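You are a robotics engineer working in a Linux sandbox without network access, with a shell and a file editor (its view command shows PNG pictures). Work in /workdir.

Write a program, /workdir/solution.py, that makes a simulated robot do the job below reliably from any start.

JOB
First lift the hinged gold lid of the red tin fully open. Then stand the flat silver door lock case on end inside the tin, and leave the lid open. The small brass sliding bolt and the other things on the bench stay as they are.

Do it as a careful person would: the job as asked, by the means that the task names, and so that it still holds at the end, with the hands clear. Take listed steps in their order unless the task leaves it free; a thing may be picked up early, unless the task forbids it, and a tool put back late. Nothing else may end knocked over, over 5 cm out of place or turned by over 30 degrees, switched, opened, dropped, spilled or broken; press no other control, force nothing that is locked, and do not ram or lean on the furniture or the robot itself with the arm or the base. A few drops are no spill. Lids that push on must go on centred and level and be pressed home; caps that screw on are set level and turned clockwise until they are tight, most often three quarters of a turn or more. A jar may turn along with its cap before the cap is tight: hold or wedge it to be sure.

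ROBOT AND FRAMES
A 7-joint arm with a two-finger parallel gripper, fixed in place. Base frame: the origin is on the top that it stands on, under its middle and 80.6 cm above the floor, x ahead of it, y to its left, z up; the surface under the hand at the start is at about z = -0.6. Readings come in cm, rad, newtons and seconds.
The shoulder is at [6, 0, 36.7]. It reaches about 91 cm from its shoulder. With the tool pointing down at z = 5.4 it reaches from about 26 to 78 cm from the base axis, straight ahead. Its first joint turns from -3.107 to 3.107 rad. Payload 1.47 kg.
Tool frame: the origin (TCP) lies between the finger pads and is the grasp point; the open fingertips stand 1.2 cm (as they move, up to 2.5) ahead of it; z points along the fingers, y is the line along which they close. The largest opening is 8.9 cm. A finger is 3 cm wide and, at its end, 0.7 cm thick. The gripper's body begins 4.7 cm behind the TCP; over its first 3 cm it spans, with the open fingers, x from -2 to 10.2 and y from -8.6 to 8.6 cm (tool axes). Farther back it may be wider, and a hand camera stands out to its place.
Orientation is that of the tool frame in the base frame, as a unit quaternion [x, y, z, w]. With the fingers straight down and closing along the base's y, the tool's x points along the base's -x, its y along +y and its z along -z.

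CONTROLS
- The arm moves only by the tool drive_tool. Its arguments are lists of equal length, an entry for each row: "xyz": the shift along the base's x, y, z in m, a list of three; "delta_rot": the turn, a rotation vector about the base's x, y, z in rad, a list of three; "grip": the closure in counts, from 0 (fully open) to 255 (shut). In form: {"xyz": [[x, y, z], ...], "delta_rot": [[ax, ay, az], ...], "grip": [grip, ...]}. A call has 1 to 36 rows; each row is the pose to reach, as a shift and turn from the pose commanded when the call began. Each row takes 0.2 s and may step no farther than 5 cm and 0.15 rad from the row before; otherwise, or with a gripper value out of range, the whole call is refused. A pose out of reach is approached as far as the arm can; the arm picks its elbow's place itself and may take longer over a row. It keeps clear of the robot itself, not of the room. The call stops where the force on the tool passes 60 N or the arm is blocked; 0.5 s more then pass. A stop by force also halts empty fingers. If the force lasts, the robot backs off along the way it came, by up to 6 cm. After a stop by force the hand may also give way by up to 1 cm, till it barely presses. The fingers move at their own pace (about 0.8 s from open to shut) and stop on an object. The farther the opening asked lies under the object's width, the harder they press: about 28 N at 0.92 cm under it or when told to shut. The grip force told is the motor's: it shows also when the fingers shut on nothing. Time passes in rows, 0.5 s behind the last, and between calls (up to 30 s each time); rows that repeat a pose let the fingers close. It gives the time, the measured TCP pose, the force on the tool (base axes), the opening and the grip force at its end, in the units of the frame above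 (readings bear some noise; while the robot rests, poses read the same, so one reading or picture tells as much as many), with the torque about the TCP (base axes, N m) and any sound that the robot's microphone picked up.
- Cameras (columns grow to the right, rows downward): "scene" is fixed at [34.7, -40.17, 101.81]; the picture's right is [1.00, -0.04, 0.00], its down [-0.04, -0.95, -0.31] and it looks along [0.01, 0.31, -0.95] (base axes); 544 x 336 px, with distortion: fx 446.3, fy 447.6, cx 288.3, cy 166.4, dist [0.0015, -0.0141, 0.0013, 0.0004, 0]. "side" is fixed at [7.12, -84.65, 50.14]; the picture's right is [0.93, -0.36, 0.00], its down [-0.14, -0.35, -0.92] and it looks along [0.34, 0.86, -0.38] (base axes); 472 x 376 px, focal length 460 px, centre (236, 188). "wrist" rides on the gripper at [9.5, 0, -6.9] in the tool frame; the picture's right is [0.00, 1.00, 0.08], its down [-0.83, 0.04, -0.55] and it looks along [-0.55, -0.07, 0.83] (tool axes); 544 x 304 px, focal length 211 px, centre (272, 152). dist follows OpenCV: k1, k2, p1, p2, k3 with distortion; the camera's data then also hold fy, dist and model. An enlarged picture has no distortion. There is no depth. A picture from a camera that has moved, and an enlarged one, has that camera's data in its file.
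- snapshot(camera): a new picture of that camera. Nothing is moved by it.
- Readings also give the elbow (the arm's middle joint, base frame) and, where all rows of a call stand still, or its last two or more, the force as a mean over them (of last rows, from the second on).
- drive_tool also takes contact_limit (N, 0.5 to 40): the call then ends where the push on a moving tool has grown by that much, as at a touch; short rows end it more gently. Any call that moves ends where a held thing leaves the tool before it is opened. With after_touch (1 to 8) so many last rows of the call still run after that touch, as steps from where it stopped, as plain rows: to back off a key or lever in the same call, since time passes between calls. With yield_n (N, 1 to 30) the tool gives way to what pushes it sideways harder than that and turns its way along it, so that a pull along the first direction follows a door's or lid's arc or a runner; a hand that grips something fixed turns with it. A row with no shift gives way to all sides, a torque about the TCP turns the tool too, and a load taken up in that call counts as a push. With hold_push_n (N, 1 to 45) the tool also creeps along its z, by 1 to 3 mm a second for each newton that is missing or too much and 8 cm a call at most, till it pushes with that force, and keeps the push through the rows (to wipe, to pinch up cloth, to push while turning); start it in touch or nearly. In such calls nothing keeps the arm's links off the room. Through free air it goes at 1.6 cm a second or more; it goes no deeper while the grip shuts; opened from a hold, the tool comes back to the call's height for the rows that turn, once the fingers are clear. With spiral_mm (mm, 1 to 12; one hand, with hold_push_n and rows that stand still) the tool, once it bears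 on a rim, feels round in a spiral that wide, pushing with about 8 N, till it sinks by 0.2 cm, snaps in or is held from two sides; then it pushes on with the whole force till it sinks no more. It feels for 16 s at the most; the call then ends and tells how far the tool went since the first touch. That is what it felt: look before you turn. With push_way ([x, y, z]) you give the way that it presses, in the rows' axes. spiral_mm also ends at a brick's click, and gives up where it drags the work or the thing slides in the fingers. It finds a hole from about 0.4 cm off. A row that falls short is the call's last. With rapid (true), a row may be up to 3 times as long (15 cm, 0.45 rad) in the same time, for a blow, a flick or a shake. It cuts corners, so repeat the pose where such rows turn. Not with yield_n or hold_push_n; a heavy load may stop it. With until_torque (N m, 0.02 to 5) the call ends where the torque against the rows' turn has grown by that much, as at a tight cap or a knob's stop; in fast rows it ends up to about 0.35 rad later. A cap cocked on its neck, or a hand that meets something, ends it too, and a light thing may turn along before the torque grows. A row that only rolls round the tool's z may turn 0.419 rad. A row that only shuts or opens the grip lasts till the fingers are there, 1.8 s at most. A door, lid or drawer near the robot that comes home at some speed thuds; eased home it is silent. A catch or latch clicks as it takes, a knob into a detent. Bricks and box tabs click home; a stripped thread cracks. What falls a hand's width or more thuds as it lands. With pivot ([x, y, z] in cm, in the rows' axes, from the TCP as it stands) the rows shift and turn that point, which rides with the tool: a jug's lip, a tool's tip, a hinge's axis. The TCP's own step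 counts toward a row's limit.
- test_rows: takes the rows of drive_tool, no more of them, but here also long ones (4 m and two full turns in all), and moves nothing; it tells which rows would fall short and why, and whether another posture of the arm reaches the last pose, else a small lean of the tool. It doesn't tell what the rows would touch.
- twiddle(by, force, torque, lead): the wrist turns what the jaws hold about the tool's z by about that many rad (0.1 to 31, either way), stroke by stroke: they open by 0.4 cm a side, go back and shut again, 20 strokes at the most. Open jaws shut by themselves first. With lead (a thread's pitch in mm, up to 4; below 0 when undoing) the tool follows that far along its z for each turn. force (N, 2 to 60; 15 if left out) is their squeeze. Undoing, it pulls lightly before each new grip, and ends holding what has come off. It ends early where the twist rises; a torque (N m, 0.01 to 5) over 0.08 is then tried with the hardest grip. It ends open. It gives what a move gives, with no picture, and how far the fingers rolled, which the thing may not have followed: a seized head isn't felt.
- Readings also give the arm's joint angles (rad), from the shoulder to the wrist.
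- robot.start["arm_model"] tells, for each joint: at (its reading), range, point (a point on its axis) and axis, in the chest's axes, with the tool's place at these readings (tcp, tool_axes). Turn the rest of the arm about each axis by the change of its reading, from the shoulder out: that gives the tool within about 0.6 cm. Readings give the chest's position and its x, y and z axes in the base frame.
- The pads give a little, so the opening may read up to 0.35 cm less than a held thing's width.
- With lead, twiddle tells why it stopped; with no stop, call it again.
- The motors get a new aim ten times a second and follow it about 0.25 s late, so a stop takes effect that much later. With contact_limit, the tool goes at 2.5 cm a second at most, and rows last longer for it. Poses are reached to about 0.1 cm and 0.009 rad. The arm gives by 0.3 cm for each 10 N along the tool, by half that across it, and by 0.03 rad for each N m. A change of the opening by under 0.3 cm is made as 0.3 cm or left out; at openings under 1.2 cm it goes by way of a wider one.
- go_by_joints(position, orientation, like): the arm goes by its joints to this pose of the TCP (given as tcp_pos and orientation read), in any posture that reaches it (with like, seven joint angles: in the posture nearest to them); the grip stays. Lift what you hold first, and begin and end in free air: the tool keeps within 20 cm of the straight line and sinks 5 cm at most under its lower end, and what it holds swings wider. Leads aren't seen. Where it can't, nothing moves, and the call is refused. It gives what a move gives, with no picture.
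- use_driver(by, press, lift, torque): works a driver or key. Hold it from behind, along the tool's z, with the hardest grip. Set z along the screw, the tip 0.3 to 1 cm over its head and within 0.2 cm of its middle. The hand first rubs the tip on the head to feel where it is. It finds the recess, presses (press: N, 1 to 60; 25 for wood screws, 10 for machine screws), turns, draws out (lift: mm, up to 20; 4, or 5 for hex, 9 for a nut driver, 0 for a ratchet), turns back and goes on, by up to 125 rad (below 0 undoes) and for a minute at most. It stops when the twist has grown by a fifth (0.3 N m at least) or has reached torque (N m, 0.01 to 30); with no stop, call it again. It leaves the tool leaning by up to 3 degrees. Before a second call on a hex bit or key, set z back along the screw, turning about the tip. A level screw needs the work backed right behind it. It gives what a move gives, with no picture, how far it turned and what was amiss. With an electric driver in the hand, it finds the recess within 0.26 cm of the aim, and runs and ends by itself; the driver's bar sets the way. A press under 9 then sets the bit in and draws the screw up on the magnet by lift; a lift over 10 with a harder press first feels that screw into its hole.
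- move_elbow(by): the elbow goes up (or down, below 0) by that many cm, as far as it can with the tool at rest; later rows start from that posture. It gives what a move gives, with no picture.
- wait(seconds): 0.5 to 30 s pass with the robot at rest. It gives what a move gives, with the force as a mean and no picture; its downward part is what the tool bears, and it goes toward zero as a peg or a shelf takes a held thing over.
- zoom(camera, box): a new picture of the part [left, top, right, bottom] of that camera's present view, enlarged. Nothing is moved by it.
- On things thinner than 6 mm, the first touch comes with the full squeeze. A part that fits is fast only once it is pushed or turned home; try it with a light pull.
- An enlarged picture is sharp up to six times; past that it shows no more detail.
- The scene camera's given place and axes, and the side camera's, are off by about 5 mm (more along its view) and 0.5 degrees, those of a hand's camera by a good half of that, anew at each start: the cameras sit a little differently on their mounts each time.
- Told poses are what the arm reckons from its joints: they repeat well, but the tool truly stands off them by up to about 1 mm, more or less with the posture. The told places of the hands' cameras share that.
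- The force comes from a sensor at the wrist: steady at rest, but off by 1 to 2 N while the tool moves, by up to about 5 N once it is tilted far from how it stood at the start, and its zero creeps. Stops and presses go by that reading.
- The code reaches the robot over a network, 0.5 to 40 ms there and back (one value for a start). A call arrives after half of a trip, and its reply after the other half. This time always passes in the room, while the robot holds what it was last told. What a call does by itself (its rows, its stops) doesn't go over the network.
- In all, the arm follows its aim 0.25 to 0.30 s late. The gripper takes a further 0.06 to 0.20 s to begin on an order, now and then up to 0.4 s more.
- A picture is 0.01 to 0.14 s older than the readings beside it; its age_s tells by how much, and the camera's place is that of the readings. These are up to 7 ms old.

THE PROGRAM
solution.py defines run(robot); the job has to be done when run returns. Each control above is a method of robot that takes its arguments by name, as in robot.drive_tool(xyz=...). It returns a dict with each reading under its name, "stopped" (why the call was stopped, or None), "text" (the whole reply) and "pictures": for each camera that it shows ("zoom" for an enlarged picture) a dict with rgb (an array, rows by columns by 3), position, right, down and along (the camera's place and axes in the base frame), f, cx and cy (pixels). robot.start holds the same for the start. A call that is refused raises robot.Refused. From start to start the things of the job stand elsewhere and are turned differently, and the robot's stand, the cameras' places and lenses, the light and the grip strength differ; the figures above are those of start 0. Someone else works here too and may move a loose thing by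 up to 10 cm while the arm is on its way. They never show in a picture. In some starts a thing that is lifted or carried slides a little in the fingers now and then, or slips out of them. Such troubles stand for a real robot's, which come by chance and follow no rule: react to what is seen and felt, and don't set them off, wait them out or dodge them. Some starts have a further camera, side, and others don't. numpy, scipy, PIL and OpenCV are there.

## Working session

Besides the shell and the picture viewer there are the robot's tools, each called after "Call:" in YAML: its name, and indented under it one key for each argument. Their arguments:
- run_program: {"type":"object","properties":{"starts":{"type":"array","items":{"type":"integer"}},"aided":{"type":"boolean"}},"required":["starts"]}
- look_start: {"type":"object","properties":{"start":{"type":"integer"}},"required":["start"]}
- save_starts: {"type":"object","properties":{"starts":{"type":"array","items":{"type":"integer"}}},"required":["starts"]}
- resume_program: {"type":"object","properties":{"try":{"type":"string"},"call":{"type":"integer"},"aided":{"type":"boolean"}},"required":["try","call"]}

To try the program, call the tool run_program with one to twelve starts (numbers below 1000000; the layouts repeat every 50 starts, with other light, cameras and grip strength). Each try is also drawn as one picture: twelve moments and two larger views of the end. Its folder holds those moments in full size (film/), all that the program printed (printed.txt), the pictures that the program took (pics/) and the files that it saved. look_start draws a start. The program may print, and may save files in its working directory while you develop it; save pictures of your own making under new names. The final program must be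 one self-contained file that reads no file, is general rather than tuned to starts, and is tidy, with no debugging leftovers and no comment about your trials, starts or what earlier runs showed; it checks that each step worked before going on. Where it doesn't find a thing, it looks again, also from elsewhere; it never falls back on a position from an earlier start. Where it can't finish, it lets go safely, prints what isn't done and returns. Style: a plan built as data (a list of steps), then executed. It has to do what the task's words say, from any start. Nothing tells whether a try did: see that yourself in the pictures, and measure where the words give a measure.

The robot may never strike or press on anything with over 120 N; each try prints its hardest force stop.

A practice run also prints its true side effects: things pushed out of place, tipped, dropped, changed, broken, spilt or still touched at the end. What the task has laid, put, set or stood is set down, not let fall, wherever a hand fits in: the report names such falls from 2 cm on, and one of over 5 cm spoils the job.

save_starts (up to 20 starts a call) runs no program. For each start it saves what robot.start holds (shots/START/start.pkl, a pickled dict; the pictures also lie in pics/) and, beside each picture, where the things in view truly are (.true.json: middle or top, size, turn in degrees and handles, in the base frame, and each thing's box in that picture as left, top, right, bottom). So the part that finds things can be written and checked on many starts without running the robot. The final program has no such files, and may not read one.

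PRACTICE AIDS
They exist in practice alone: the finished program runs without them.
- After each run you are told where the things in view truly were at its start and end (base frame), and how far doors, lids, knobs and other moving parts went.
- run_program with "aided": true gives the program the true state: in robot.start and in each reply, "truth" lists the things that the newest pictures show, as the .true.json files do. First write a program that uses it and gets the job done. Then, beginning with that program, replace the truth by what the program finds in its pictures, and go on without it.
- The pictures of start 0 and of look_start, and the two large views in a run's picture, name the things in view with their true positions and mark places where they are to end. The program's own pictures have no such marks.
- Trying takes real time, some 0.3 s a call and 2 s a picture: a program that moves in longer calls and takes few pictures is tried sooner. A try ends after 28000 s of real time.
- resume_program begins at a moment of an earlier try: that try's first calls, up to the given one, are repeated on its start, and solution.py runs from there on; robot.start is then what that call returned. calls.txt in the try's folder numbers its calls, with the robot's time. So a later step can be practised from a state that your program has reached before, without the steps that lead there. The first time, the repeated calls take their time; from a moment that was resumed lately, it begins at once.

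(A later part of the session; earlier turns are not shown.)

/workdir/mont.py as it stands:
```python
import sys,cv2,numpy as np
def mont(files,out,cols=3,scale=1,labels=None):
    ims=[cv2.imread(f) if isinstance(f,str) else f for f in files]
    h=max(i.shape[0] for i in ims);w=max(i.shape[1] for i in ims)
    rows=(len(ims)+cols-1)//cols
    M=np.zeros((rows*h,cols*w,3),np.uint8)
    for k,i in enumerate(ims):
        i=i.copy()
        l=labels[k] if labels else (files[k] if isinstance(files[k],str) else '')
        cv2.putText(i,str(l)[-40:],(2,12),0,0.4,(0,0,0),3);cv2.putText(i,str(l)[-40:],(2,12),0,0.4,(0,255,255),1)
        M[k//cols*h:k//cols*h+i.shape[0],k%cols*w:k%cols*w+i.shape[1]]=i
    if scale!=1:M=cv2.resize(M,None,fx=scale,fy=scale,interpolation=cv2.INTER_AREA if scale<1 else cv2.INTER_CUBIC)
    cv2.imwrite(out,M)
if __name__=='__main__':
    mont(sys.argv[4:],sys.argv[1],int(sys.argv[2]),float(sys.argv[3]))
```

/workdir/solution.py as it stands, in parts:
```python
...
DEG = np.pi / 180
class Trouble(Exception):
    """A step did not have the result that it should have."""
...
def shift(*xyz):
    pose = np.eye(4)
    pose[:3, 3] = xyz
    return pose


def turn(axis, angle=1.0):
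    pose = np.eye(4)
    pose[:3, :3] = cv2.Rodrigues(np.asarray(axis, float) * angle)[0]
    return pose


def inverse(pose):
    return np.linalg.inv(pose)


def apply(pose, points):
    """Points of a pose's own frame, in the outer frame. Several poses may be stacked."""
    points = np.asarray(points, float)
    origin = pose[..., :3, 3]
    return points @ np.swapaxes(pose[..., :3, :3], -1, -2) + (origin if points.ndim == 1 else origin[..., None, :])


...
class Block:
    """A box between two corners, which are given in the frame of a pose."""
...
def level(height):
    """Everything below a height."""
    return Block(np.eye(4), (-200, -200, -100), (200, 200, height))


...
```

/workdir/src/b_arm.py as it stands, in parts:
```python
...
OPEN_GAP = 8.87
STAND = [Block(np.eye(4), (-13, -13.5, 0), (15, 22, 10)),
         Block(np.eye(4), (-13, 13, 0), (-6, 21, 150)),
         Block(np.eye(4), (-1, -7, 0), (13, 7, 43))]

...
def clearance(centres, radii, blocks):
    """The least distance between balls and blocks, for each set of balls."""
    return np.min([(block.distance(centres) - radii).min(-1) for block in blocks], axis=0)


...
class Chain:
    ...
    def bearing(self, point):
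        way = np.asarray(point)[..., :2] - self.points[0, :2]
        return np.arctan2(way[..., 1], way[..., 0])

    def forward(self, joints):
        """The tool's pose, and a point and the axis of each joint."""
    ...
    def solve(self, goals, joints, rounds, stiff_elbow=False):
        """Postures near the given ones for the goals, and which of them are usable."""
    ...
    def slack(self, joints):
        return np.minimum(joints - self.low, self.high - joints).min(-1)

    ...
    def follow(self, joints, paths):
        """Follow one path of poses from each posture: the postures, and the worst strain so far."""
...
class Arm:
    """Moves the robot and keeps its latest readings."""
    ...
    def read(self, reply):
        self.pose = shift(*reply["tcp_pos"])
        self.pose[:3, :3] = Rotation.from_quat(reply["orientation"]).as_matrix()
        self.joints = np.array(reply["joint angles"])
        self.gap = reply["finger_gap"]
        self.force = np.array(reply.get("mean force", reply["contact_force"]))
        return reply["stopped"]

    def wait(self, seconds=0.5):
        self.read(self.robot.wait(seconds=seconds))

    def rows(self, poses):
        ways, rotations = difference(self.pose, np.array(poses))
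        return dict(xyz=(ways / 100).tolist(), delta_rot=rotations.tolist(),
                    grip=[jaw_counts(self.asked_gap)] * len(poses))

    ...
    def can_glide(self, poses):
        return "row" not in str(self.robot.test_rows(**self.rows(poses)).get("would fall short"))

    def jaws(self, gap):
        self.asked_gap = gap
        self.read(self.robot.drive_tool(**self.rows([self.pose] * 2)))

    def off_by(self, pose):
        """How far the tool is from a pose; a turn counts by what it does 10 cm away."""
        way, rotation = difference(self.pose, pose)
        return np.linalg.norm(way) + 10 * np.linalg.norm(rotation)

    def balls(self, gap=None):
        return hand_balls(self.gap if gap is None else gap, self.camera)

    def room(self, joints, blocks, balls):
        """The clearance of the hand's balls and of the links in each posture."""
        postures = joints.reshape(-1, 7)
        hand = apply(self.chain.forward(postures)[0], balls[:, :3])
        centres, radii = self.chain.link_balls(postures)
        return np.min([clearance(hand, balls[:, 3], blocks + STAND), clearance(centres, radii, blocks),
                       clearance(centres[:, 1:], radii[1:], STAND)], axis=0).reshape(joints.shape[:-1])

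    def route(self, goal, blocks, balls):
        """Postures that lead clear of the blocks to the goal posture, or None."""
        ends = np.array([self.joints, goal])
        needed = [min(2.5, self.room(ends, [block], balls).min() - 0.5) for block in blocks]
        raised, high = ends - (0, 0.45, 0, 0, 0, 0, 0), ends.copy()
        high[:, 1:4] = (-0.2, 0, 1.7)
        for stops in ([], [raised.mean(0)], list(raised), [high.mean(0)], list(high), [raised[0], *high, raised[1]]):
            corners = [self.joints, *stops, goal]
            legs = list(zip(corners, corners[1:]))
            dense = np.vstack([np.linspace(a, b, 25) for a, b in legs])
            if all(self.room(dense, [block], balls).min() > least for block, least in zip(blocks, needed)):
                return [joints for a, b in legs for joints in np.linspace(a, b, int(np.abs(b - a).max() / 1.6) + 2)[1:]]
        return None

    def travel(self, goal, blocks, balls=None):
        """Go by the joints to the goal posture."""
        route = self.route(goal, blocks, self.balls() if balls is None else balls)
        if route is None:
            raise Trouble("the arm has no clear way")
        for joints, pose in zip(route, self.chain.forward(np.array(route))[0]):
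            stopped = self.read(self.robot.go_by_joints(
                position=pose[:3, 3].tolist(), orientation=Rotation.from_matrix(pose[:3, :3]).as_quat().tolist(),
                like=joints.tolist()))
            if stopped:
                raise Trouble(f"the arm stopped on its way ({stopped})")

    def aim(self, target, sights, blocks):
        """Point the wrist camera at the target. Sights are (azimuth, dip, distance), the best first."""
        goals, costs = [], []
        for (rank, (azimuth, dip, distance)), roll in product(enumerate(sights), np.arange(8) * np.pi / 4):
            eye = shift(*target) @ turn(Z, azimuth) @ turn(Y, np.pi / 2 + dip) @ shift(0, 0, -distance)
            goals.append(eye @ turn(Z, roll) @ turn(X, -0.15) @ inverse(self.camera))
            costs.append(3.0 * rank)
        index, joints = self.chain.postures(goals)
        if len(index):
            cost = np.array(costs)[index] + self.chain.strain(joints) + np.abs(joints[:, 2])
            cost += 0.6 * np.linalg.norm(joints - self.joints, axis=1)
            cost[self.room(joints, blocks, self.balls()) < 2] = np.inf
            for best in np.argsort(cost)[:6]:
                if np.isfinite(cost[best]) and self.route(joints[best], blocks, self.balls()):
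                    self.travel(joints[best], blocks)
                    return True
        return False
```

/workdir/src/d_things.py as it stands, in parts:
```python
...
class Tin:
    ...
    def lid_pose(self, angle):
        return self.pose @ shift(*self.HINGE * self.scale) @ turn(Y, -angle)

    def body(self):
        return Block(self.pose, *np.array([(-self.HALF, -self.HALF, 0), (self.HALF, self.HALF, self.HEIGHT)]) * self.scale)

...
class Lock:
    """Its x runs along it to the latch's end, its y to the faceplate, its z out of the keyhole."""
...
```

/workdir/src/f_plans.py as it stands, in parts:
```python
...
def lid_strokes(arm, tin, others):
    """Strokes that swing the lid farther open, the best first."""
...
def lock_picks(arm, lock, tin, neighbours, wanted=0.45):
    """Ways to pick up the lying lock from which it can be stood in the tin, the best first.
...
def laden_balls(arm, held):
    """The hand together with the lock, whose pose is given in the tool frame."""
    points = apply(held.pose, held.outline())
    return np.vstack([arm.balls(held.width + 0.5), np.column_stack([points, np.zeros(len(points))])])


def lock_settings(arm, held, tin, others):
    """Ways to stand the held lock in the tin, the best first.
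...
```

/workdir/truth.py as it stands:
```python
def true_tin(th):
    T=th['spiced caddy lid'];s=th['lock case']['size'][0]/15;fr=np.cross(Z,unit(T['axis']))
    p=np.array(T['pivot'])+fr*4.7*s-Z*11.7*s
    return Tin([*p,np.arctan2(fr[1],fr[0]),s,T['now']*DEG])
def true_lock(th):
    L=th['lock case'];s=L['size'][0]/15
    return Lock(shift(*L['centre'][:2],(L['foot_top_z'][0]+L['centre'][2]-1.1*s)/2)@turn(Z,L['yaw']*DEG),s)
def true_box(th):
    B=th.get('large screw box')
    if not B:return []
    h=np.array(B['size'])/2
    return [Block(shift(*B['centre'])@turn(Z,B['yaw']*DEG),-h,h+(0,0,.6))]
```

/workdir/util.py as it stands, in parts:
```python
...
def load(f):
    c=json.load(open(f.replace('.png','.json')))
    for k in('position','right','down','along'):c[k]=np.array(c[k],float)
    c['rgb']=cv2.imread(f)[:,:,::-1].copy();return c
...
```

```bash
cd /workdir; python3 - <<'E'
p='/workdir/src/b_arm.py';s=open(p).read()
old=s[s.index('    def route(self'):s.index('    def travel(self')]
new='''    def detours(self, goal):
        """Lists of postures to pass on the way to the goal, the most direct first."""
        ends = np.array([self.joints, goal])
        steps = np.linspace(*ends, 5)
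        poses = self.chain.forward(steps)[0]
        line = np.linspace(poses[0, :3, 3], poses[-1, :3, 3], 5)
        if np.abs(poses[:, :3, 3] - line).max() < 4:
            yield []
        for extra in (0, 5, 10):
            poses[:, :2, 3], poses[:, 2, 3] = line[:, :2], line[:, 2].max() + extra
            joints, good = self.chain.solve(poses[1:-1], steps[1:-1], 12, stiff_elbow=True)
            if good.all() and self.chain.slack(joints).min() > 0.1 and np.abs(joints - steps[1:-1]).max() < 1:
                yield list(joints)
        raised, high = ends - (0, 0.45, 0, 0, 0, 0, 0), ends.copy()
        high[:, 1:4] = (-0.2, 0, 1.7)
        yield from ([], [raised.mean(0)], list(raised), [high.mean(0)], list(high), [raised[0], *high, raised[1]])

    def route(self, goal, blocks, balls):
        """Postures that lead clear of the blocks to the goal posture, or None."""
        needed = [min(2.5, self.room(np.array([self.joints, goal]), [block], balls).min() - 0.5) for block in blocks]
        for stops in self.detours(goal):
            corners = [self.joints, *stops, goal]
            legs = list(zip(corners, corners[1:]))
            dense = np.vstack([np.linspace(a, b, 20) for a, b in legs])
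            if all(self.room(dense, [block], balls).min() > least for block, least in zip(blocks, needed)):
                return [joints for a, b in legs for joints in np.linspace(a, b, int(np.abs(b - a).max() / 1.6) + 2)[1:]]
        return None

'''
s=s.replace(old,new)
s=s.replace("def aim(self, target, sights, blocks):","def aim(self, target, sights, blocks, rolls=8):").replace("np.arange(8) * np.pi / 4","np.pi / 2 + np.arange(rolls) * 2 * np.pi / rolls")
open(p,'w').write(s)
E
cat > dev_aided.py <<'E'
import pickle
np.set_printoptions(precision=2,suppress=True,linewidth=200)
def run(robot):
    log=[];th={}
    try: go(robot,log,th)
    except (Trouble,robot.Refused,StopIteration,IndexError) as e: print('FAIL',repr(e))
    finally: pickle.dump((log,th),open('log.pkl','wb'))
    print(' '*1500)
def go(robot,log,th):
    A=Arm(robot)
    def note(r,tag):
        for t in r['truth']:
            if t['name'] in th and t['name'] in('lock case','spiced tea caddy','large screw box') and tag not in('held','above','end') and np.linalg.norm(np.array(t['centre'])-th[t['name']]['centre'])>.8:print('MOVED',tag,t['name'],th[t['name']]['centre'],t['centre'])
            th[t['name']]=t
        for k,p in r['pictures'].items(): log.append(dict(tag=tag,cam=k,pic=p,tool=A.pose.copy(),gap=A.gap,truth=r['truth'],th=dict(th)))
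    note(robot.start,'start')
    def zoom(tag,mag,dy=.15):
        A.wait();f=robot.start['pictures']['wrist']['f'];cy=152-f*dy;h=152/mag;w=272/mag;cy=max(cy,h)
        note(robot.zoom(camera='wrist',box=[272-w,cy-h,272+w,cy+h]) if mag>1 else robot.snapshot(camera='wrist'),tag)
    def glide(tag,*a,**k):
        s=A.glide(*a,**k)
        if s or A.off_by(a[0][-1])>.5:print(' !',tag,s,round(A.off_by(a[0][-1]),2))
    for b in (-55,15):
        b*=DEG;tg=np.array([6+62*np.cos(b),62*np.sin(b),0])
        A.aim(tg,[(b,55*DEG,58)],[level(25)],2);zoom('survey',1)
    note(robot.snapshot(camera='scene'),'scene')
    def world(): t=true_tin(th);return true_box(th)+[t.body(),*t.lid(),level(TALL)]
    def see_lock(n):
        L=np.array(th['lock case']['centre']);b=A.chain.bearing(L)
        for sights in ([(b+.5,d*DEG,34) for d in (80,70,60)],[(b+a*DEG,50*DEG,36) for a in (50,30,10)])[:n]:
            A.aim(L,sights,world()) or print('no aim');zoom('lock',1.3)
    def see_tin():
        t=true_tin(th);up=np.sin(min(t.angle,1.57));T=t.state[:3]+Z*(7+4*up);b=A.chain.bearing(T)
        for sg in (1,-1):
            A.aim(T,[(b+sg*a*DEG,45*DEG,30+6*up) for a in (60,45,25)],world()) or print('no aim');zoom('tin',1.8-.3*up)
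    see_lock(2);see_tin();t0=true_tin(th)
    for k in range(4):
        tin=true_tin(th)
        if tin.angle>102*DEG:break
        st=next(lid_strokes(A,tin,true_box(th)));k=st['kind']
        print(f"[{'side' if k<26 and k%2==0 else 'face' if k<26 else 'deep'}{k//2*15-90 if k<26 else (k-26)*30-120} {tin.angle/DEG:.0f} to {st['angle']/DEG:.0f}]",end=' ')
        A.travel(st['joints'],world());A.jaws(st['opening'])
        if not A.can_glide([st['near'],*st['arc'],st['away']]):print('CANT',robot.test_rows(**A.rows([st['near'],*st['arc'],st['away']]))['text'])
        q=A.chain.follow(A.joints[None],np.array([[st['near'],*st['arc']]]))[0][0,-1]
        glide('near',[st['near']]);zoom('near',1)
        if np.linalg.norm(true_tin(th).state-tin.state)>.4: glide('up',[shift(0,0,8)@A.pose]);see_tin();continue
        glide('in',st['arc'][:1],step=.6,contact_limit=6);A.jaws(0);g=A.gap
        glide('arc',st['arc'][1:],step=1.5,swing=.06);print('gap %.2f %.2f/%.2f'%(g,A.gap,st['width']),'f',A.force,'dq %.2f'%np.abs(q-A.joints).max(),end=' ')
        if st['angle']>104*DEG:
            P=tin.lid_pose(st['angle'])@inverse(tin.lid_pose(st['angle']+OVERSWING));glide('back',[P@st['arc'][-1]]);st['away']=P@st['away']
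        A.jaws(st['opening']);glide('away',[st['away'],shift(0,0,5)@st['away']]);A.jaws(OPEN_GAP);see_tin();t=true_tin(th);print('-> %.1f'%(t.angle/DEG),(t.state-t0.state)[[0,1,3]])
    for k in range(3):
        see_lock(1);lock=true_lock(th);tin=true_tin(th)
        p=lock_picks(A,lock,tin,true_box(th))[0];print('pick',*p['info'],end=' ')
        A.travel(p['joints'],world());A.jaws(p['opening']);zoom('hover',1)
        if np.linalg.norm(true_lock(th).pose-lock.pose)>.4: A.jaws(OPEN_GAP);continue
        glide('down',[shift(0,0,4)@p['entry']],step=1.5);zoom('low',1)
        if np.linalg.norm(true_lock(th).pose-lock.pose)>.4: glide('up',[shift(0,0,9)@A.pose]);A.jaws(OPEN_GAP);continue
        glide('down',[p['entry']],step=.5,contact_limit=5)
        if A.off_by(p['seat'])>.6: A.jaws(p['snug']);glide('seat',[p['seat']],step=.3,swing=.03,contact_limit=8)
        A.jaws(0);print('gap %.2f/%.2f'%(A.gap,lock.width),end=' ');f0=A.force
        glide('lift',[shift(0,0,13)@A.pose],step=1.2)
        def inhand(tag):
            zoom(tag,1);L=th['lock case'];c=apply(inverse(A.pose),L['centre']);print(tag,c-apply(inverse(p['grip']),(0,0,1.1*lock.scale)),L['tilt'],A.gap,A.force[2],end=' ')
        inhand('held')
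        if A.gap<3: print('LOST',th['lock case']);A.jaws(OPEN_GAP);continue
        held=Lock(inverse(p['grip']),lock.scale);st=next(lock_settings(A,held,tin,true_box(th)))
        try: A.travel(st['joints'],world()[:-1]+[level(6)],laden_balls(A,held))
        except Trouble as e: print(e)
        inhand('above')
        if A.gap<3: print('LOST');A.jaws(OPEN_GAP);continue
        s=A.glide([shift(0,0,-.6)@st['seat']],step=.5,contact_limit=3);print('seat',s,(A.pose-st['seat'])[:3,3],A.force,end=' ')
        A.jaws(lock.width+.6);glide('out',[shift(0,0,5)@A.pose],step=.5);glide('out',[shift(0,0,9)@A.pose]);A.jaws(OPEN_GAP)
        T=tin.state[:3]+Z*10;A.aim(T,[(tin.state[3]+np.pi+a,d*DEG,34) for d in (70,55) for a in (0,1,-1,1.6,-1.6)],world());zoom('end',1.7);print('END',th['lock case']['tilt'],th['spiced caddy lid']['now'])
        break
E
cat src/[a-f]_*.py truth.py dev_aided.py > solution.py; cat > last.sh <<'E'
for d in $(ls -dt runs/* | head -$1 | tac); do echo "== $d"; sed 's/ *$//' $d/printed.txt | grep -v '^$' | cut -c1-${2:-420}; done
E
```

```text
(no output)
```

Call:
run_program:
  starts: [0,27,10,3]
  aided: true

```text
start 0: the program ran to its end; ended at 6 s after 6 calls; force stops 0; side effects: none; picture: runs/008_start0/film.png
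truly, at the start (base frame, cm): spiced caddy lid middle [34.5, -29.6, 11.8], turned to 11.7 degrees (shut 0.0, open 105.0); lock case middle [64.1, -5.6, 0.5], turned -6.0 degrees; grinding disc middle [61.7, 8.5, 9.3], turned 11.0 degrees; bolt knob middle [49.6, -7.2, 0.6], slid to -0.0 (shut 0.0, open 2.9); barrel bolt middle [50.0, -7.5, 0.3], turned -43.0 degrees; blue clamp jaw middle [36.7, -3.1, 0.4], slid to -3.45 (shut -3.4, open 10.8); gauge fence middle [41.4, 6.4, 1.5], slid to 0.0 (shut 0.0, open 8.2); sliding clamp middle [36.9, -5.0, 0.4], turned -49.0 degrees; pencil gauge middle [39.3, 8.7, 1.5], turned -48.0 degrees; digital caliper middle [30.4, -13.8, -0.1], turned -54.0 degrees; spiced tea caddy middle [34.4, -29.6, 4.9], turned -24.0 degrees; caliper jaw middle [27.8, -8.1, 0.1], slid to -0.0 (shut 0.0, open 11.0); large screw box middle [63.6, 7.7, 4.2], turned -11.0 degrees
truly, at the end (base frame, cm): spiced caddy lid middle [34.5, -29.6, 11.8], turned to 11.7 degrees (shut 0.0, open 105.0); lock case middle [64.1, -5.6, 0.5], turned -6.0 degrees; blue clamp jaw middle [36.7, -3.1, 0.4], slid to -3.45 (shut -3.4, open 10.8); spiced tea caddy middle [34.4, -29.6, 4.9], turned -24.0 degrees; digital caliper middle [30.4, -13.8, -0.1], turned -54.0 degrees; caliper jaw middle [27.8, -8.1, 0.1], slid to -0.0 (shut 0.0, open 11.0); sliding clamp middle [36.9, -5.0, 0.4], turned -49.0 degrees; bolt knob middle [49.6, -7.2, 0.6], slid to -0.0 (shut 0.0, open 2.9); gauge fence middle [41.4, 6.4, 1.5], slid to 0.0 (shut 0.0, open 8.2); barrel bolt middle [50.0, -7.5, 0.3], turned -43.0 degrees
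truly, parts that move: spiced caddy lid turns from 0 (shut) to 105 (open) degrees: 11.7 at the start, 11.7 to 11.7 on the way, 11.7 at the end; bolt knob slides from 0 (shut) to 29 (open) mm: -0 at the start, -0 to -0 on the way, -0 at the end; blue clamp jaw slides from -34 (shut) to 108 (open) mm: -34.5 at the start, -34.5 to -34.5 on the way, -34.5 at the end; gauge fence slides from 0 (shut) to 82 (open) mm: 0 at the start, 0 to 0 on the way, 0 at the end; caliper jaw slides from 0 (shut) to 110 (open) mm: -0 at the start, -0 to -0 on the way, -0 at the end
FAIL Refused('it found no way there; nothing moved')

start 27: the program ran to its end; ended at 6 s after 6 calls; force stops 0; side effects: none; picture: runs/008_start27/film.png
truly, at the start (base frame, cm): spiced caddy lid middle [74.5, -41.6, 13.2], turned to 17.7 degrees (shut 0.0, open 105.0); lock case middle [84.0, -19.5, 0.2], turned -7.0 degrees
truly, at the end (base frame, cm): spiced caddy lid middle [74.5, -41.6, 13.2], turned to 17.7 degrees (shut 0.0, open 105.0); lock case middle [84.0, -19.5, 0.2], turned -7.0 degrees; top leg of the rule middle [32.5, -10.5, 0.2], turned to 0.0 degrees (shut 0.0, open 180.0); red clamp jaw middle [38.5, -2.5, 0.1], slid to -3.62 (shut -3.6, open 11.4); sliding clamp middle [38.9, -4.4, 0.1], turned -46.0 degrees; bevel tongue middle [42.6, 2.9, 1.0], turned to 0.0 degrees (shut 0.0, open 90.0)
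truly, parts that move: spiced caddy lid turns from 0 (shut) to 105 (open) degrees: 17.7 at the start, 17.7 to 17.7 on the way, 17.7 at the end; top leg of the rule turns from 0 (shut) to 180 (open) degrees: 0 at the start, 0 to 0 on the way, 0 at the end; red clamp jaw slides from -36 (shut) to 114 (open) mm: -36.2 at the start, -36.2 to -36.2 on the way, -36.2 at the end; bevel tongue turns from 0 (shut) to 90 (open) degrees: 0 at the start, 0 to 0 on the way, 0 at the end
FAIL Refused('it found no way there; nothing moved')

start 10: the program ran to its end; ended at 142 s after 104 calls; force stops 0; side effects: none; picture: runs/008_start10/film.png
truly, at the start (base frame, cm): spiced caddy lid middle [37.7, 14.6, 12.7], turned to 5.3 degrees (shut 0.0, open 105.0); lock case middle [30.9, 47.1, 0.7], turned 34.0 degrees; grinding disc middle [18.6, 59.6, 8.6], turned 21.0 degrees
truly, at the end (base frame, cm): spiced caddy lid middle [43.2, 17.4, 16.7], turned to 105.0 degrees (shut 0.0, open 105.0); lock case middle [35.3, 15.6, 7.6], turned -14.0 degrees; inside of the spiced caddy top [37.2, 14.6, -0.3], turned -65.0 degrees; lock latch middle [38.7, 15.5, 5.2], slid to -0.0 (shut 0.0, open 1.2); spiced tea caddy middle [37.2, 14.6, 5.6], turned -65.0 degrees; digital caliper middle [16.9, 16.2, 0.0], turned -1.0 degrees; caliper jaw middle [10.8, 17.6, 0.2], slid to -0.0 (shut 0.0, open 11.0); bolt knob middle [18.0, 36.8, 0.9], slid to -0.0 (shut 0.0, open 3.2); blue clamp jaw middle [9.8, 27.6, 0.5], slid to -3.64 (shut -3.6, open 11.4); barrel bolt middle [18.5, 36.5, 0.5], turned -24.0 degrees; sliding clamp middle [11.5, 26.5, 0.5], turned -1.0 degrees; door spindle middle [40.0, 41.5, -0.1], turned 72.0 degrees; door spindle middle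 [34.7, 43.5, -0.1], turned 39.0 degrees
truly, parts that move: spiced caddy lid turns from 0 (shut) to 105 (open) degrees: 5.3 at the start, 5.3 to 105 on the way, 105 at the end; lock latch slides from 0 (shut) to 12 (open) mm: -0 at the start, -0 to -0 on the way, -0 at the end; bolt knob slides from 0 (shut) to 32 (open) mm: -0 at the start, -0 to -0 on the way, -0 at the end; blue clamp jaw slides from -36 (shut) to 114 (open) mm: -36.4 at the start, -36.4 to -36.4 on the way, -36.4 at the end; gauge fence slides from 0 (shut) to 80 (open) mm: 0 at the start, 0 to 0 on the way, 0 at the end; strap hinge leaf turns from 0 (shut) to 175 (open) degrees: -0 at the start, -0 to -0 on the way, -0 at the end; caliper jaw slides from 0 (shut) to 110 (open) mm: -0 at the start, -0 to -0 on the way, -0 at the end
[face-75 5 to 105] gap 0.44 0.44/0.37 f [ 1.1 -0.6  2.4] dq 0.01 -> 105.0 [-0.12 -0.06 -0.01]
pick -1 50 0.2 1.5 MOVED low lock case [30.9, 47.1, 0.7] [32.8, 49.6, 0.7]
pick -1 50 0.2 1.5 gap 5.60/5.55 held [ 0.    0.05 -0.23] 0 5.56 -4.15 above [-0.06  0.05 -0.23] 91 5.56 -4.25 seat stopped in row 31: the force on the tool changed by as much as was asked; the commanded pose now lies on the row's line, as far along as the tool got [ 0.    0.05 -0.04] [-0.3  0.  -3.9] END 89 105.0

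start 3: the program ran to its end; ended at 5 s after 6 calls; force stops 0; side effects: none; picture: runs/008_start3/film.png
truly, at the start (base frame, cm): spiced caddy lid middle [3.9, -52.2, 12.6], turned to -0.0 degrees (shut 0.0, open 105.0); lock case middle [47.1, -48.2, 1.0], turned -50.0 degrees; gauge fence middle [33.9, -25.1, 2.0], slid to 0.0 (shut 0.0, open 8.4); grinding disc middle [58.7, -34.4, 9.1], turned -63.0 degrees; pencil gauge middle [33.4, -22.0, 2.0], turned -82.0 degrees; blue clamp jaw middle [26.6, -28.6, 0.9], slid to -3.64 (shut -3.6, open 11.4); bolt knob middle [31.7, -41.2, 1.1], slid to -0.0 (shut 0.0, open 2.8); barrel bolt middle [32.1, -41.5, 0.7], turned -34.0 degrees; sliding clamp middle [25.5, -30.4, 0.9], turned -87.0 degrees
truly, at the end (base frame, cm): spiced caddy lid middle [3.9, -52.2, 12.6], turned to -0.0 degrees (shut 0.0, open 105.0); lock case middle [47.1, -48.2, 1.0], turned -50.0 degrees; bevel tongue middle [32.0, -1.6, 1.9], turned to 0.0 degrees (shut 0.0, open 90.0); pencil gauge middle [33.4, -22.0, 2.0], turned -82.0 degrees; sliding bevel middle [32.0, -1.8, 0.7], turned -100.0 degrees; steel butt hinge leaf middle [43.1, -7.5, 0.0], turned to -0.0 degrees (shut 0.0, open 175.0); masking film roll middle [59.2, -11.5, 6.8], turned -87.0 degrees; red clamp jaw middle [23.9, -5.7, 0.9], slid to -3.64 (shut -3.6, open 11.4); gauge fence middle [33.9, -25.1, 2.0], slid to 0.0 (shut 0.0, open 8.4); steel butt hinge middle [44.0, -3.8, 0.0], turned -103.0 degrees; brass butt hinge leaf middle [39.8, -0.2, 0.0], turned to -0.0 degrees (shut 0.0, open 175.0); strap hinge middle [44.8, -14.5, 0.0], turned -124.0 degrees; strap hinge leaf middle [41.0, -20.1, 0.0], turned to -0.0 degrees (shut 0.0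, open 175.0); brass butt hinge middle [39.6, 2.9, 0.0], turned -87.0 degrees; sliding clamp middle [22.9, -7.5, 0.9], turned -87.0 degrees
truly, parts that move: spiced caddy lid turns from 0 (shut) to 105 (open) degrees: -0 at the start, -0 to -0 on the way, -0 at the end; gauge fence slides from 0 (shut) to 84 (open) mm: 0 at the start, 0 to 0 on the way, 0 at the end; blue clamp jaw slides from -36 (shut) to 114 (open) mm: -36.4 at the start, -36.4 to -36.4 on the way, -36.4 at the end; bolt knob slides from 0 (shut) to 28 (open) mm: -0 at the start, -0 to -0 on the way, -0 at the end; strap hinge leaf turns from 0 (shut) to 175 (open) degrees: -0 at the start, -0 to -0 on the way, -0 at the end; bevel tongue turns from 0 (shut) to 90 (open) degrees: 0 at the start, 0 to 0 on the way, 0 at the end; red clamp jaw slides from -36 (shut) to 114 (open) mm: -36.4 at the start, -36.4 to -36.4 on the way, -36.4 at the end; steel butt hinge leaf turns from 0 (shut) to 175 (open) degrees: -0 at the start, -0 to -0 on the way, -0 at the end
FAIL Refused('it found no way there; nothing moved')
```

```bash
cd /workdir; sh last.sh 4
```

```text
== runs/008_start27
FAIL Refused('it found no way there; nothing moved')
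== runs/008_start0
FAIL Refused('it found no way there; nothing moved')
== runs/008_start3
FAIL Refused('it found no way there; nothing moved')
== runs/008_start10
[face-75 5 to 105] gap 0.44 0.44/0.37 f [ 1.1 -0.6  2.4] dq 0.01 -> 105.0 [-0.12 -0.06 -0.01]
pick -1 50 0.2 1.5 MOVED low lock case [30.9, 47.1, 0.7] [32.8, 49.6, 0.7]
pick -1 50 0.2 1.5 gap 5.60/5.55 held [ 0.    0.05 -0.23] 0 5.56 -4.15 above [-0.06  0.05 -0.23] 91 5.56 -4.25 seat stopped in row 31: the force on the tool changed by as much as was asked; the commanded pose now lies on the row's line, as far along as the tool got [ 0.    0.05 -0.04] [-0.3  0.  -3.9] END 89 105.0
```

```bash
cd /workdir; cat runs/008_start0/calls.txt; cat > /tmp/o.py <<'E'
import glob,json,pickle,time,sys
for f in sorted(glob.glob('src/[a-f]_*.py'))+['truth.py']:exec(open(f).read())
np.set_printoptions(precision=2,suppress=True,linewidth=200)
class R:
    def go_by_joints(s,position,orientation,like):
        print('  ',np.array(position),np.array(like));return {**s.start,'tcp_pos':position,'orientation':orientation,'joint angles':like}
for s in (0,27,3):
    r=R();r.start=pickle.load(open(f'shots/{s}/start.pkl','rb'));A=Arm(r);print(s,A.joints)
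    for b in (-55,15):
        b*=DEG;tg=np.array([6+62*np.cos(b),62*np.sin(b),0]);print(A.aim(tg,[(b,55*DEG,58)],[level(25)],2))
E
python3 /tmp/o.py;  python3 mont.py /tmp/a.png 3 1 $(ls runs/008_start10/pics/*.png | tail -12)
```

```text
1 2.2 s go_by_joints
2 3.2 s wait
3 3.2 s snapshot
4 4.4 s go_by_joints
5 6.3 s go_by_joints
0 [-0.76 -0.34  0.47  2.09  0.16  1.36  2.8 ]
   [ 28.98 -31.8   42.42] [-1.88 -0.6   0.68  2.21  0.51  1.3   2.71]
True
   [ 32.67 -21.17  42.42] [-1.74 -0.86  0.66  2.31  0.65  1.48  2.51]
   [ 36.36 -10.54  42.42] [-1.47 -0.98  0.65  2.35  0.7   1.57  2.46]
   [40.05  0.09 42.42] [-1.06 -0.88  0.66  2.32  0.65  1.47  2.57]
   [43.74 10.71 42.42] [-0.66 -0.6   0.68  2.21  0.51  1.3   2.71]
True
27 [-1.23 -0.26  0.08  1.96  0.02  1.44  1.99]
   [ 27.34 -31.41  42.93] [-1.84 -0.69  0.67  2.26  0.4   1.25  2.75]
True
   [ 31.21 -21.23  42.93] [-1.67 -0.96  0.65  2.36  0.56  1.41  2.54]
   [ 35.08 -11.05  42.93] [-1.4  -1.07  0.64  2.39  0.6   1.49  2.5 ]
   [38.95 -0.87 42.93] [-1.   -0.96  0.65  2.36  0.54  1.4   2.61]
   [42.82  9.31 42.93] [-0.61 -0.69  0.67  2.26  0.4   1.25  2.75]
True
3 [-0.79 -0.2  -0.07  1.96 -0.01  1.37  2.28]
   [ 29.14 -30.35  42.35] [-1.82 -0.62  0.67  2.22  0.43  1.31  2.69]
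True
   [ 32.47 -19.92  42.35] [-1.66 -0.88  0.66  2.32  0.57  1.46  2.49]
   [35.79 -9.49 42.35] [-1.38 -0.99  0.65  2.35  0.62  1.54  2.45]
   [39.11  0.94 42.35] [-0.98 -0.89  0.66  2.32  0.57  1.46  2.55]
   [42.44 11.37 42.35] [-0.59 -0.62  0.67  2.22  0.43  1.31  2.69]
True
```

View /tmp/a.png

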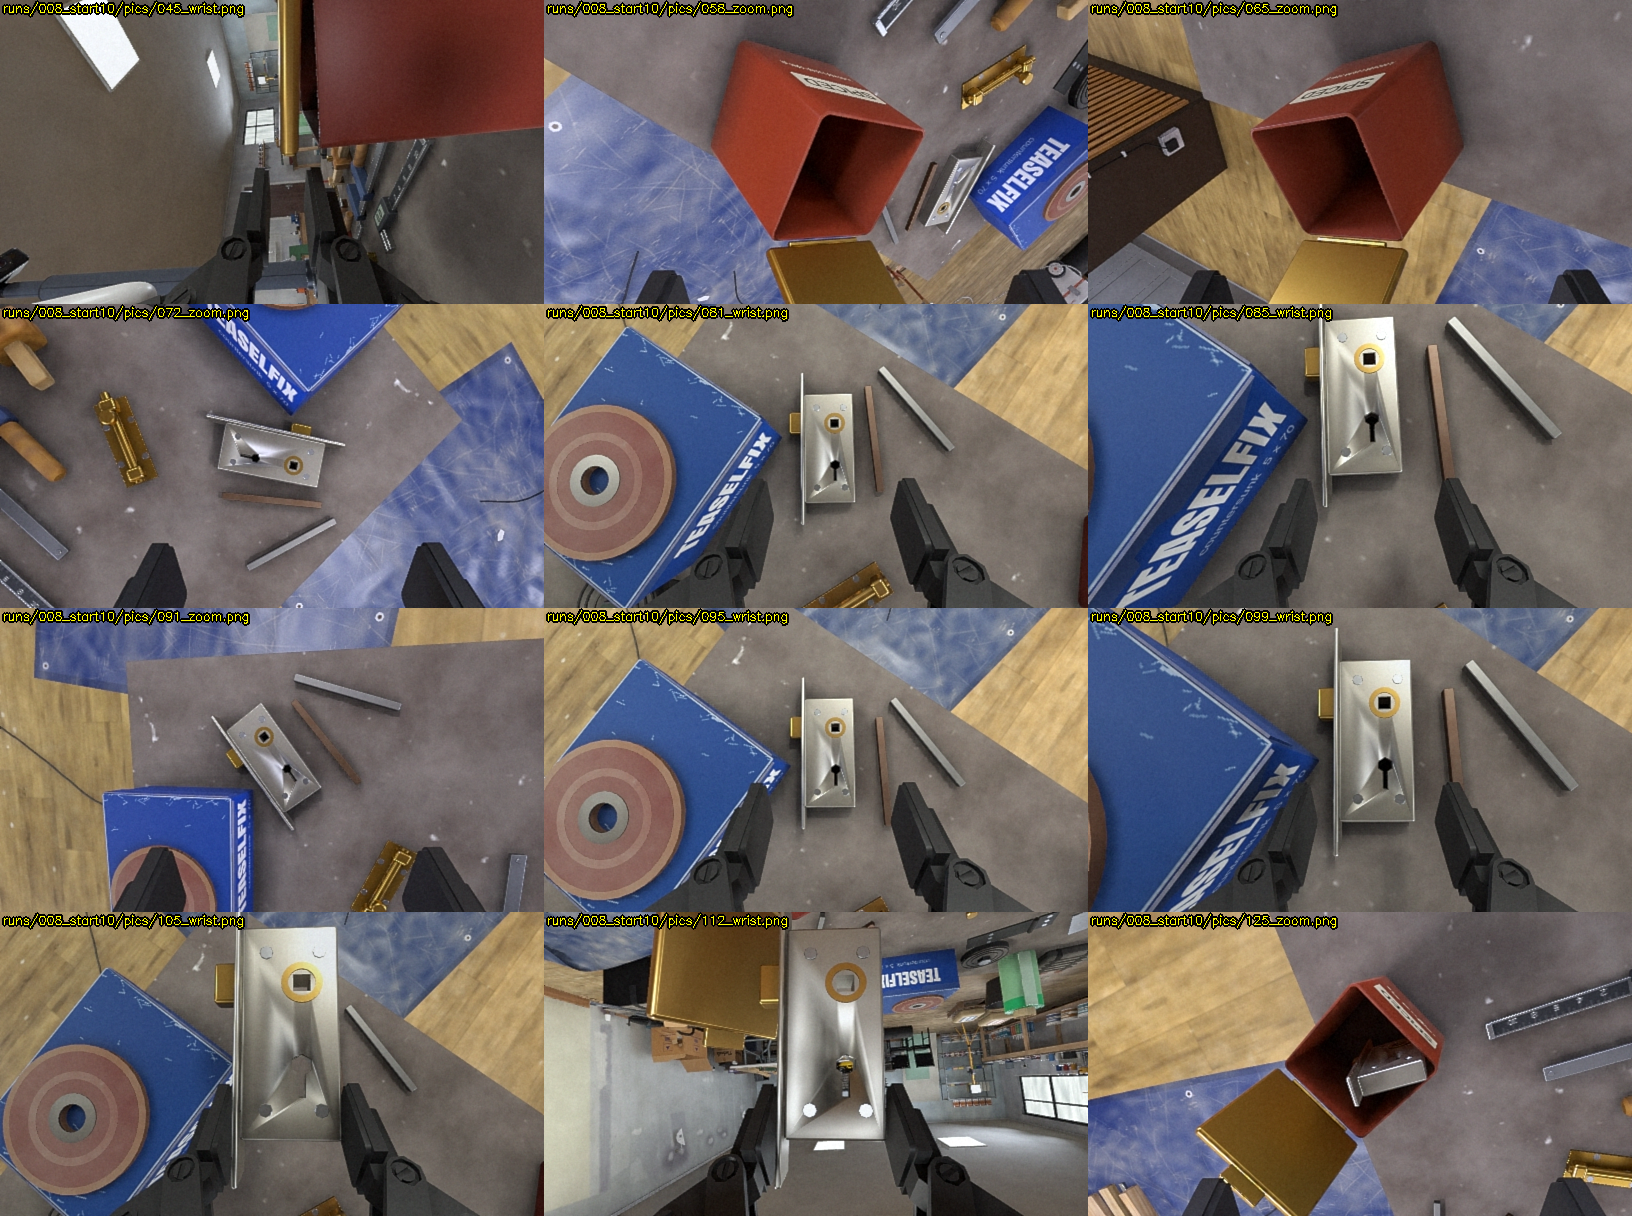

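```bash
cd /workdir; python3 - <<'E'
p='/workdir/src/b_arm.py';s=open(p).read()
s=s.replace('''STAND = [Block(np.eye(4), (-13, -13.5, 0), (15, 22, 10)),
         Block(np.eye(4), (-13, 13, 0), (-6, 21, 150)),
         Block(np.eye(4), (-1, -7, 0), (13, 7, 43))]''','''STAND = [Block(np.eye(4), (-13, -13.5, 0), (15, 22, 10)), Block(np.eye(4), (-14, 12, 0), (-5, 22, 150))]
COLUMN = Block(np.eye(4), (-1, -7, 0), (13, 7, 43))''')
s=s.replace('''        return np.min([clearance(hand, balls[:, 3], blocks + STAND), clearance(centres, radii, blocks),
                       clearance(centres[:, 1:], radii[1:], STAND)], axis=0).reshape(joints.shape[:-1])''','''        rooms = [clearance(hand, balls[:, 3], [*blocks, *STAND, COLUMN]), clearance(centres, radii, blocks + STAND),
                 clearance(centres[:, 1:], radii[1:], [COLUMN])]
        return np.min(rooms, axis=0).reshape(joints.shape[:-1])''')
old=s[s.index('    def detours(self'):s.index('    def aim(self')]
new='''    def detours(self, goal, straight):
        """Lists of postures to pass on the way to the goal, the most direct first."""
        ends = np.array([self.joints, goal])
        steps = np.linspace(*ends, 5)
        poses = self.chain.forward(steps)[0]
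        line = np.linspace(poses[0, :3, 3], poses[-1, :3, 3], 5)
        for extra in (0, 4, 8, 13) if straight else ():
            poses[:, :3, 3] = line + extra * Z
            joints, good = self.chain.solve(poses[1:-1], steps[1:-1], 12, stiff_elbow=True)
            if good.all() and self.chain.slack(joints).min() > 0.1 and np.abs(joints - steps[1:-1]).max() < 1:
                yield list(joints)
        raised, high = ends.copy(), ends.copy()
        raised[:, 1] = np.maximum(ends[:, 1] - 0.45, -0.5)
        high[:, 1:4] = (-0.2, 0, 1.7)
        yield from ([], [raised.mean(0)], list(raised), [high.mean(0)], list(high), [raised[0], *high, raised[1]])

    def routes(self, goal, blocks, balls, straight=False):
        """Lists of postures that lead clear of the blocks to the goal posture."""
        needed = [min(2.5, self.room(np.array([self.joints, goal]), [block], balls).min() - 0.5) for block in blocks]
        for stops in self.detours(goal, straight):
            corners = [self.joints, *stops, goal]
            legs = list(zip(corners, corners[1:]))
            dense = np.vstack([np.linspace(a, b, 20) for a, b in legs])
            if all(self.room(dense, [block], balls).min() > least for block, least in zip(blocks, needed)):
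                yield np.vstack([np.linspace(a, b, int(np.abs(b - a).max() / 1.6) + 2)[1:] for a, b in legs])

    def travel(self, goal, blocks, laden=None):
        """Go by the joints to the goal posture, if there is a way. A load stays over the straight line."""
        for route in self.routes(goal, blocks, self.balls() if laden is None else laden, laden is not None):
            try:
                for joints, pose in zip(route, self.chain.forward(route)[0]):
                    stopped = self.read(self.robot.go_by_joints(
                        position=pose[:3, 3].tolist(), like=joints.tolist(),
                        orientation=Rotation.from_matrix(pose[:3, :3]).as_quat().tolist()))
                    if stopped:
                        raise Trouble(f"the arm stopped on its way ({stopped})")
                return True
            except self.robot.Refused:
                print('refused',self.joints,joints)
                continue
        return False

'''
s=s.replace(old,new)
s=s.replace('''                if np.isfinite(cost[best]) and self.route(joints[best], blocks, self.balls()):
                    self.travel(joints[best], blocks)
''','''                if np.isfinite(cost[best]) and self.travel(joints[best], blocks):
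''')
s=s.replace("rolls=8):","rolls=range(0, 360, 45)):").replace("np.pi / 2 + np.arange(rolls) * 2 * np.pi / rolls","rolls").replace("turn(Z, roll) @ turn(X, -0.15)","turn(Z, (90 + roll) * DEG) @ turn(X, -0.15)")
open(p,'w').write(s)
p='/workdir/dev_aided.py';s=open(p).read()
s=s.replace("[level(25)],2)","[level(25)],(-20,20,160,180,200))")
s=s.replace("Z*(7+4*up)","Z*(7+5.5*up)").replace("30+6*up","30+8*up").replace("1.8-.3*up","1.7-.25*up")
s=s.replace("A.travel(st['joints'],world());","A.travel(st['joints'],world()) or [][0];").replace("A.travel(p['joints'],world());","A.travel(p['joints'],world()) or [][0];")
s=s.replace('''        try: A.travel(st['joints'],world()[:-1]+[level(6)],laden_balls(A,held))
        except Trouble as e: print(e)
''','''        A.travel(st['joints'],world()[:-1]+[level(6)],laden_balls(A,held)) or [][0]
        look=shift(0,0,4)@A.pose@shift(0,0,-12)@turn(Y,.5)@shift(0,0,12)
        if A.can_glide([look]): glide('look',[look])
''').replace("        s=A.glide([shift(0,0,-.6)","        glide('ab',[st['above']]);s=A.glide([shift(0,0,-.6)").replace("print('seat',s,","print('seat',str(s)[:17],")
s=s.replace("print('END',th['lock case']['tilt'],th['spiced caddy lid']['now'])","print('END',th['lock case']['tilt'],th['spiced caddy lid']['now'],'tin',(true_tin(th).state-t0.state)[[0,1,3]],'lock',np.array(th['lock case']['centre'])-apply(st['seat']@held.pose,(0,0,1.1)))")
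open(p,'w').write(s)
E
sed -i 's/turn(Y,.5)@shift(0,0,12)/turn(Y,.5)@shift(0,0,12)/' dev_aided.py; cat src/[a-f]_*.py truth.py dev_aided.py > solution.py
```

```text
(no output)
```

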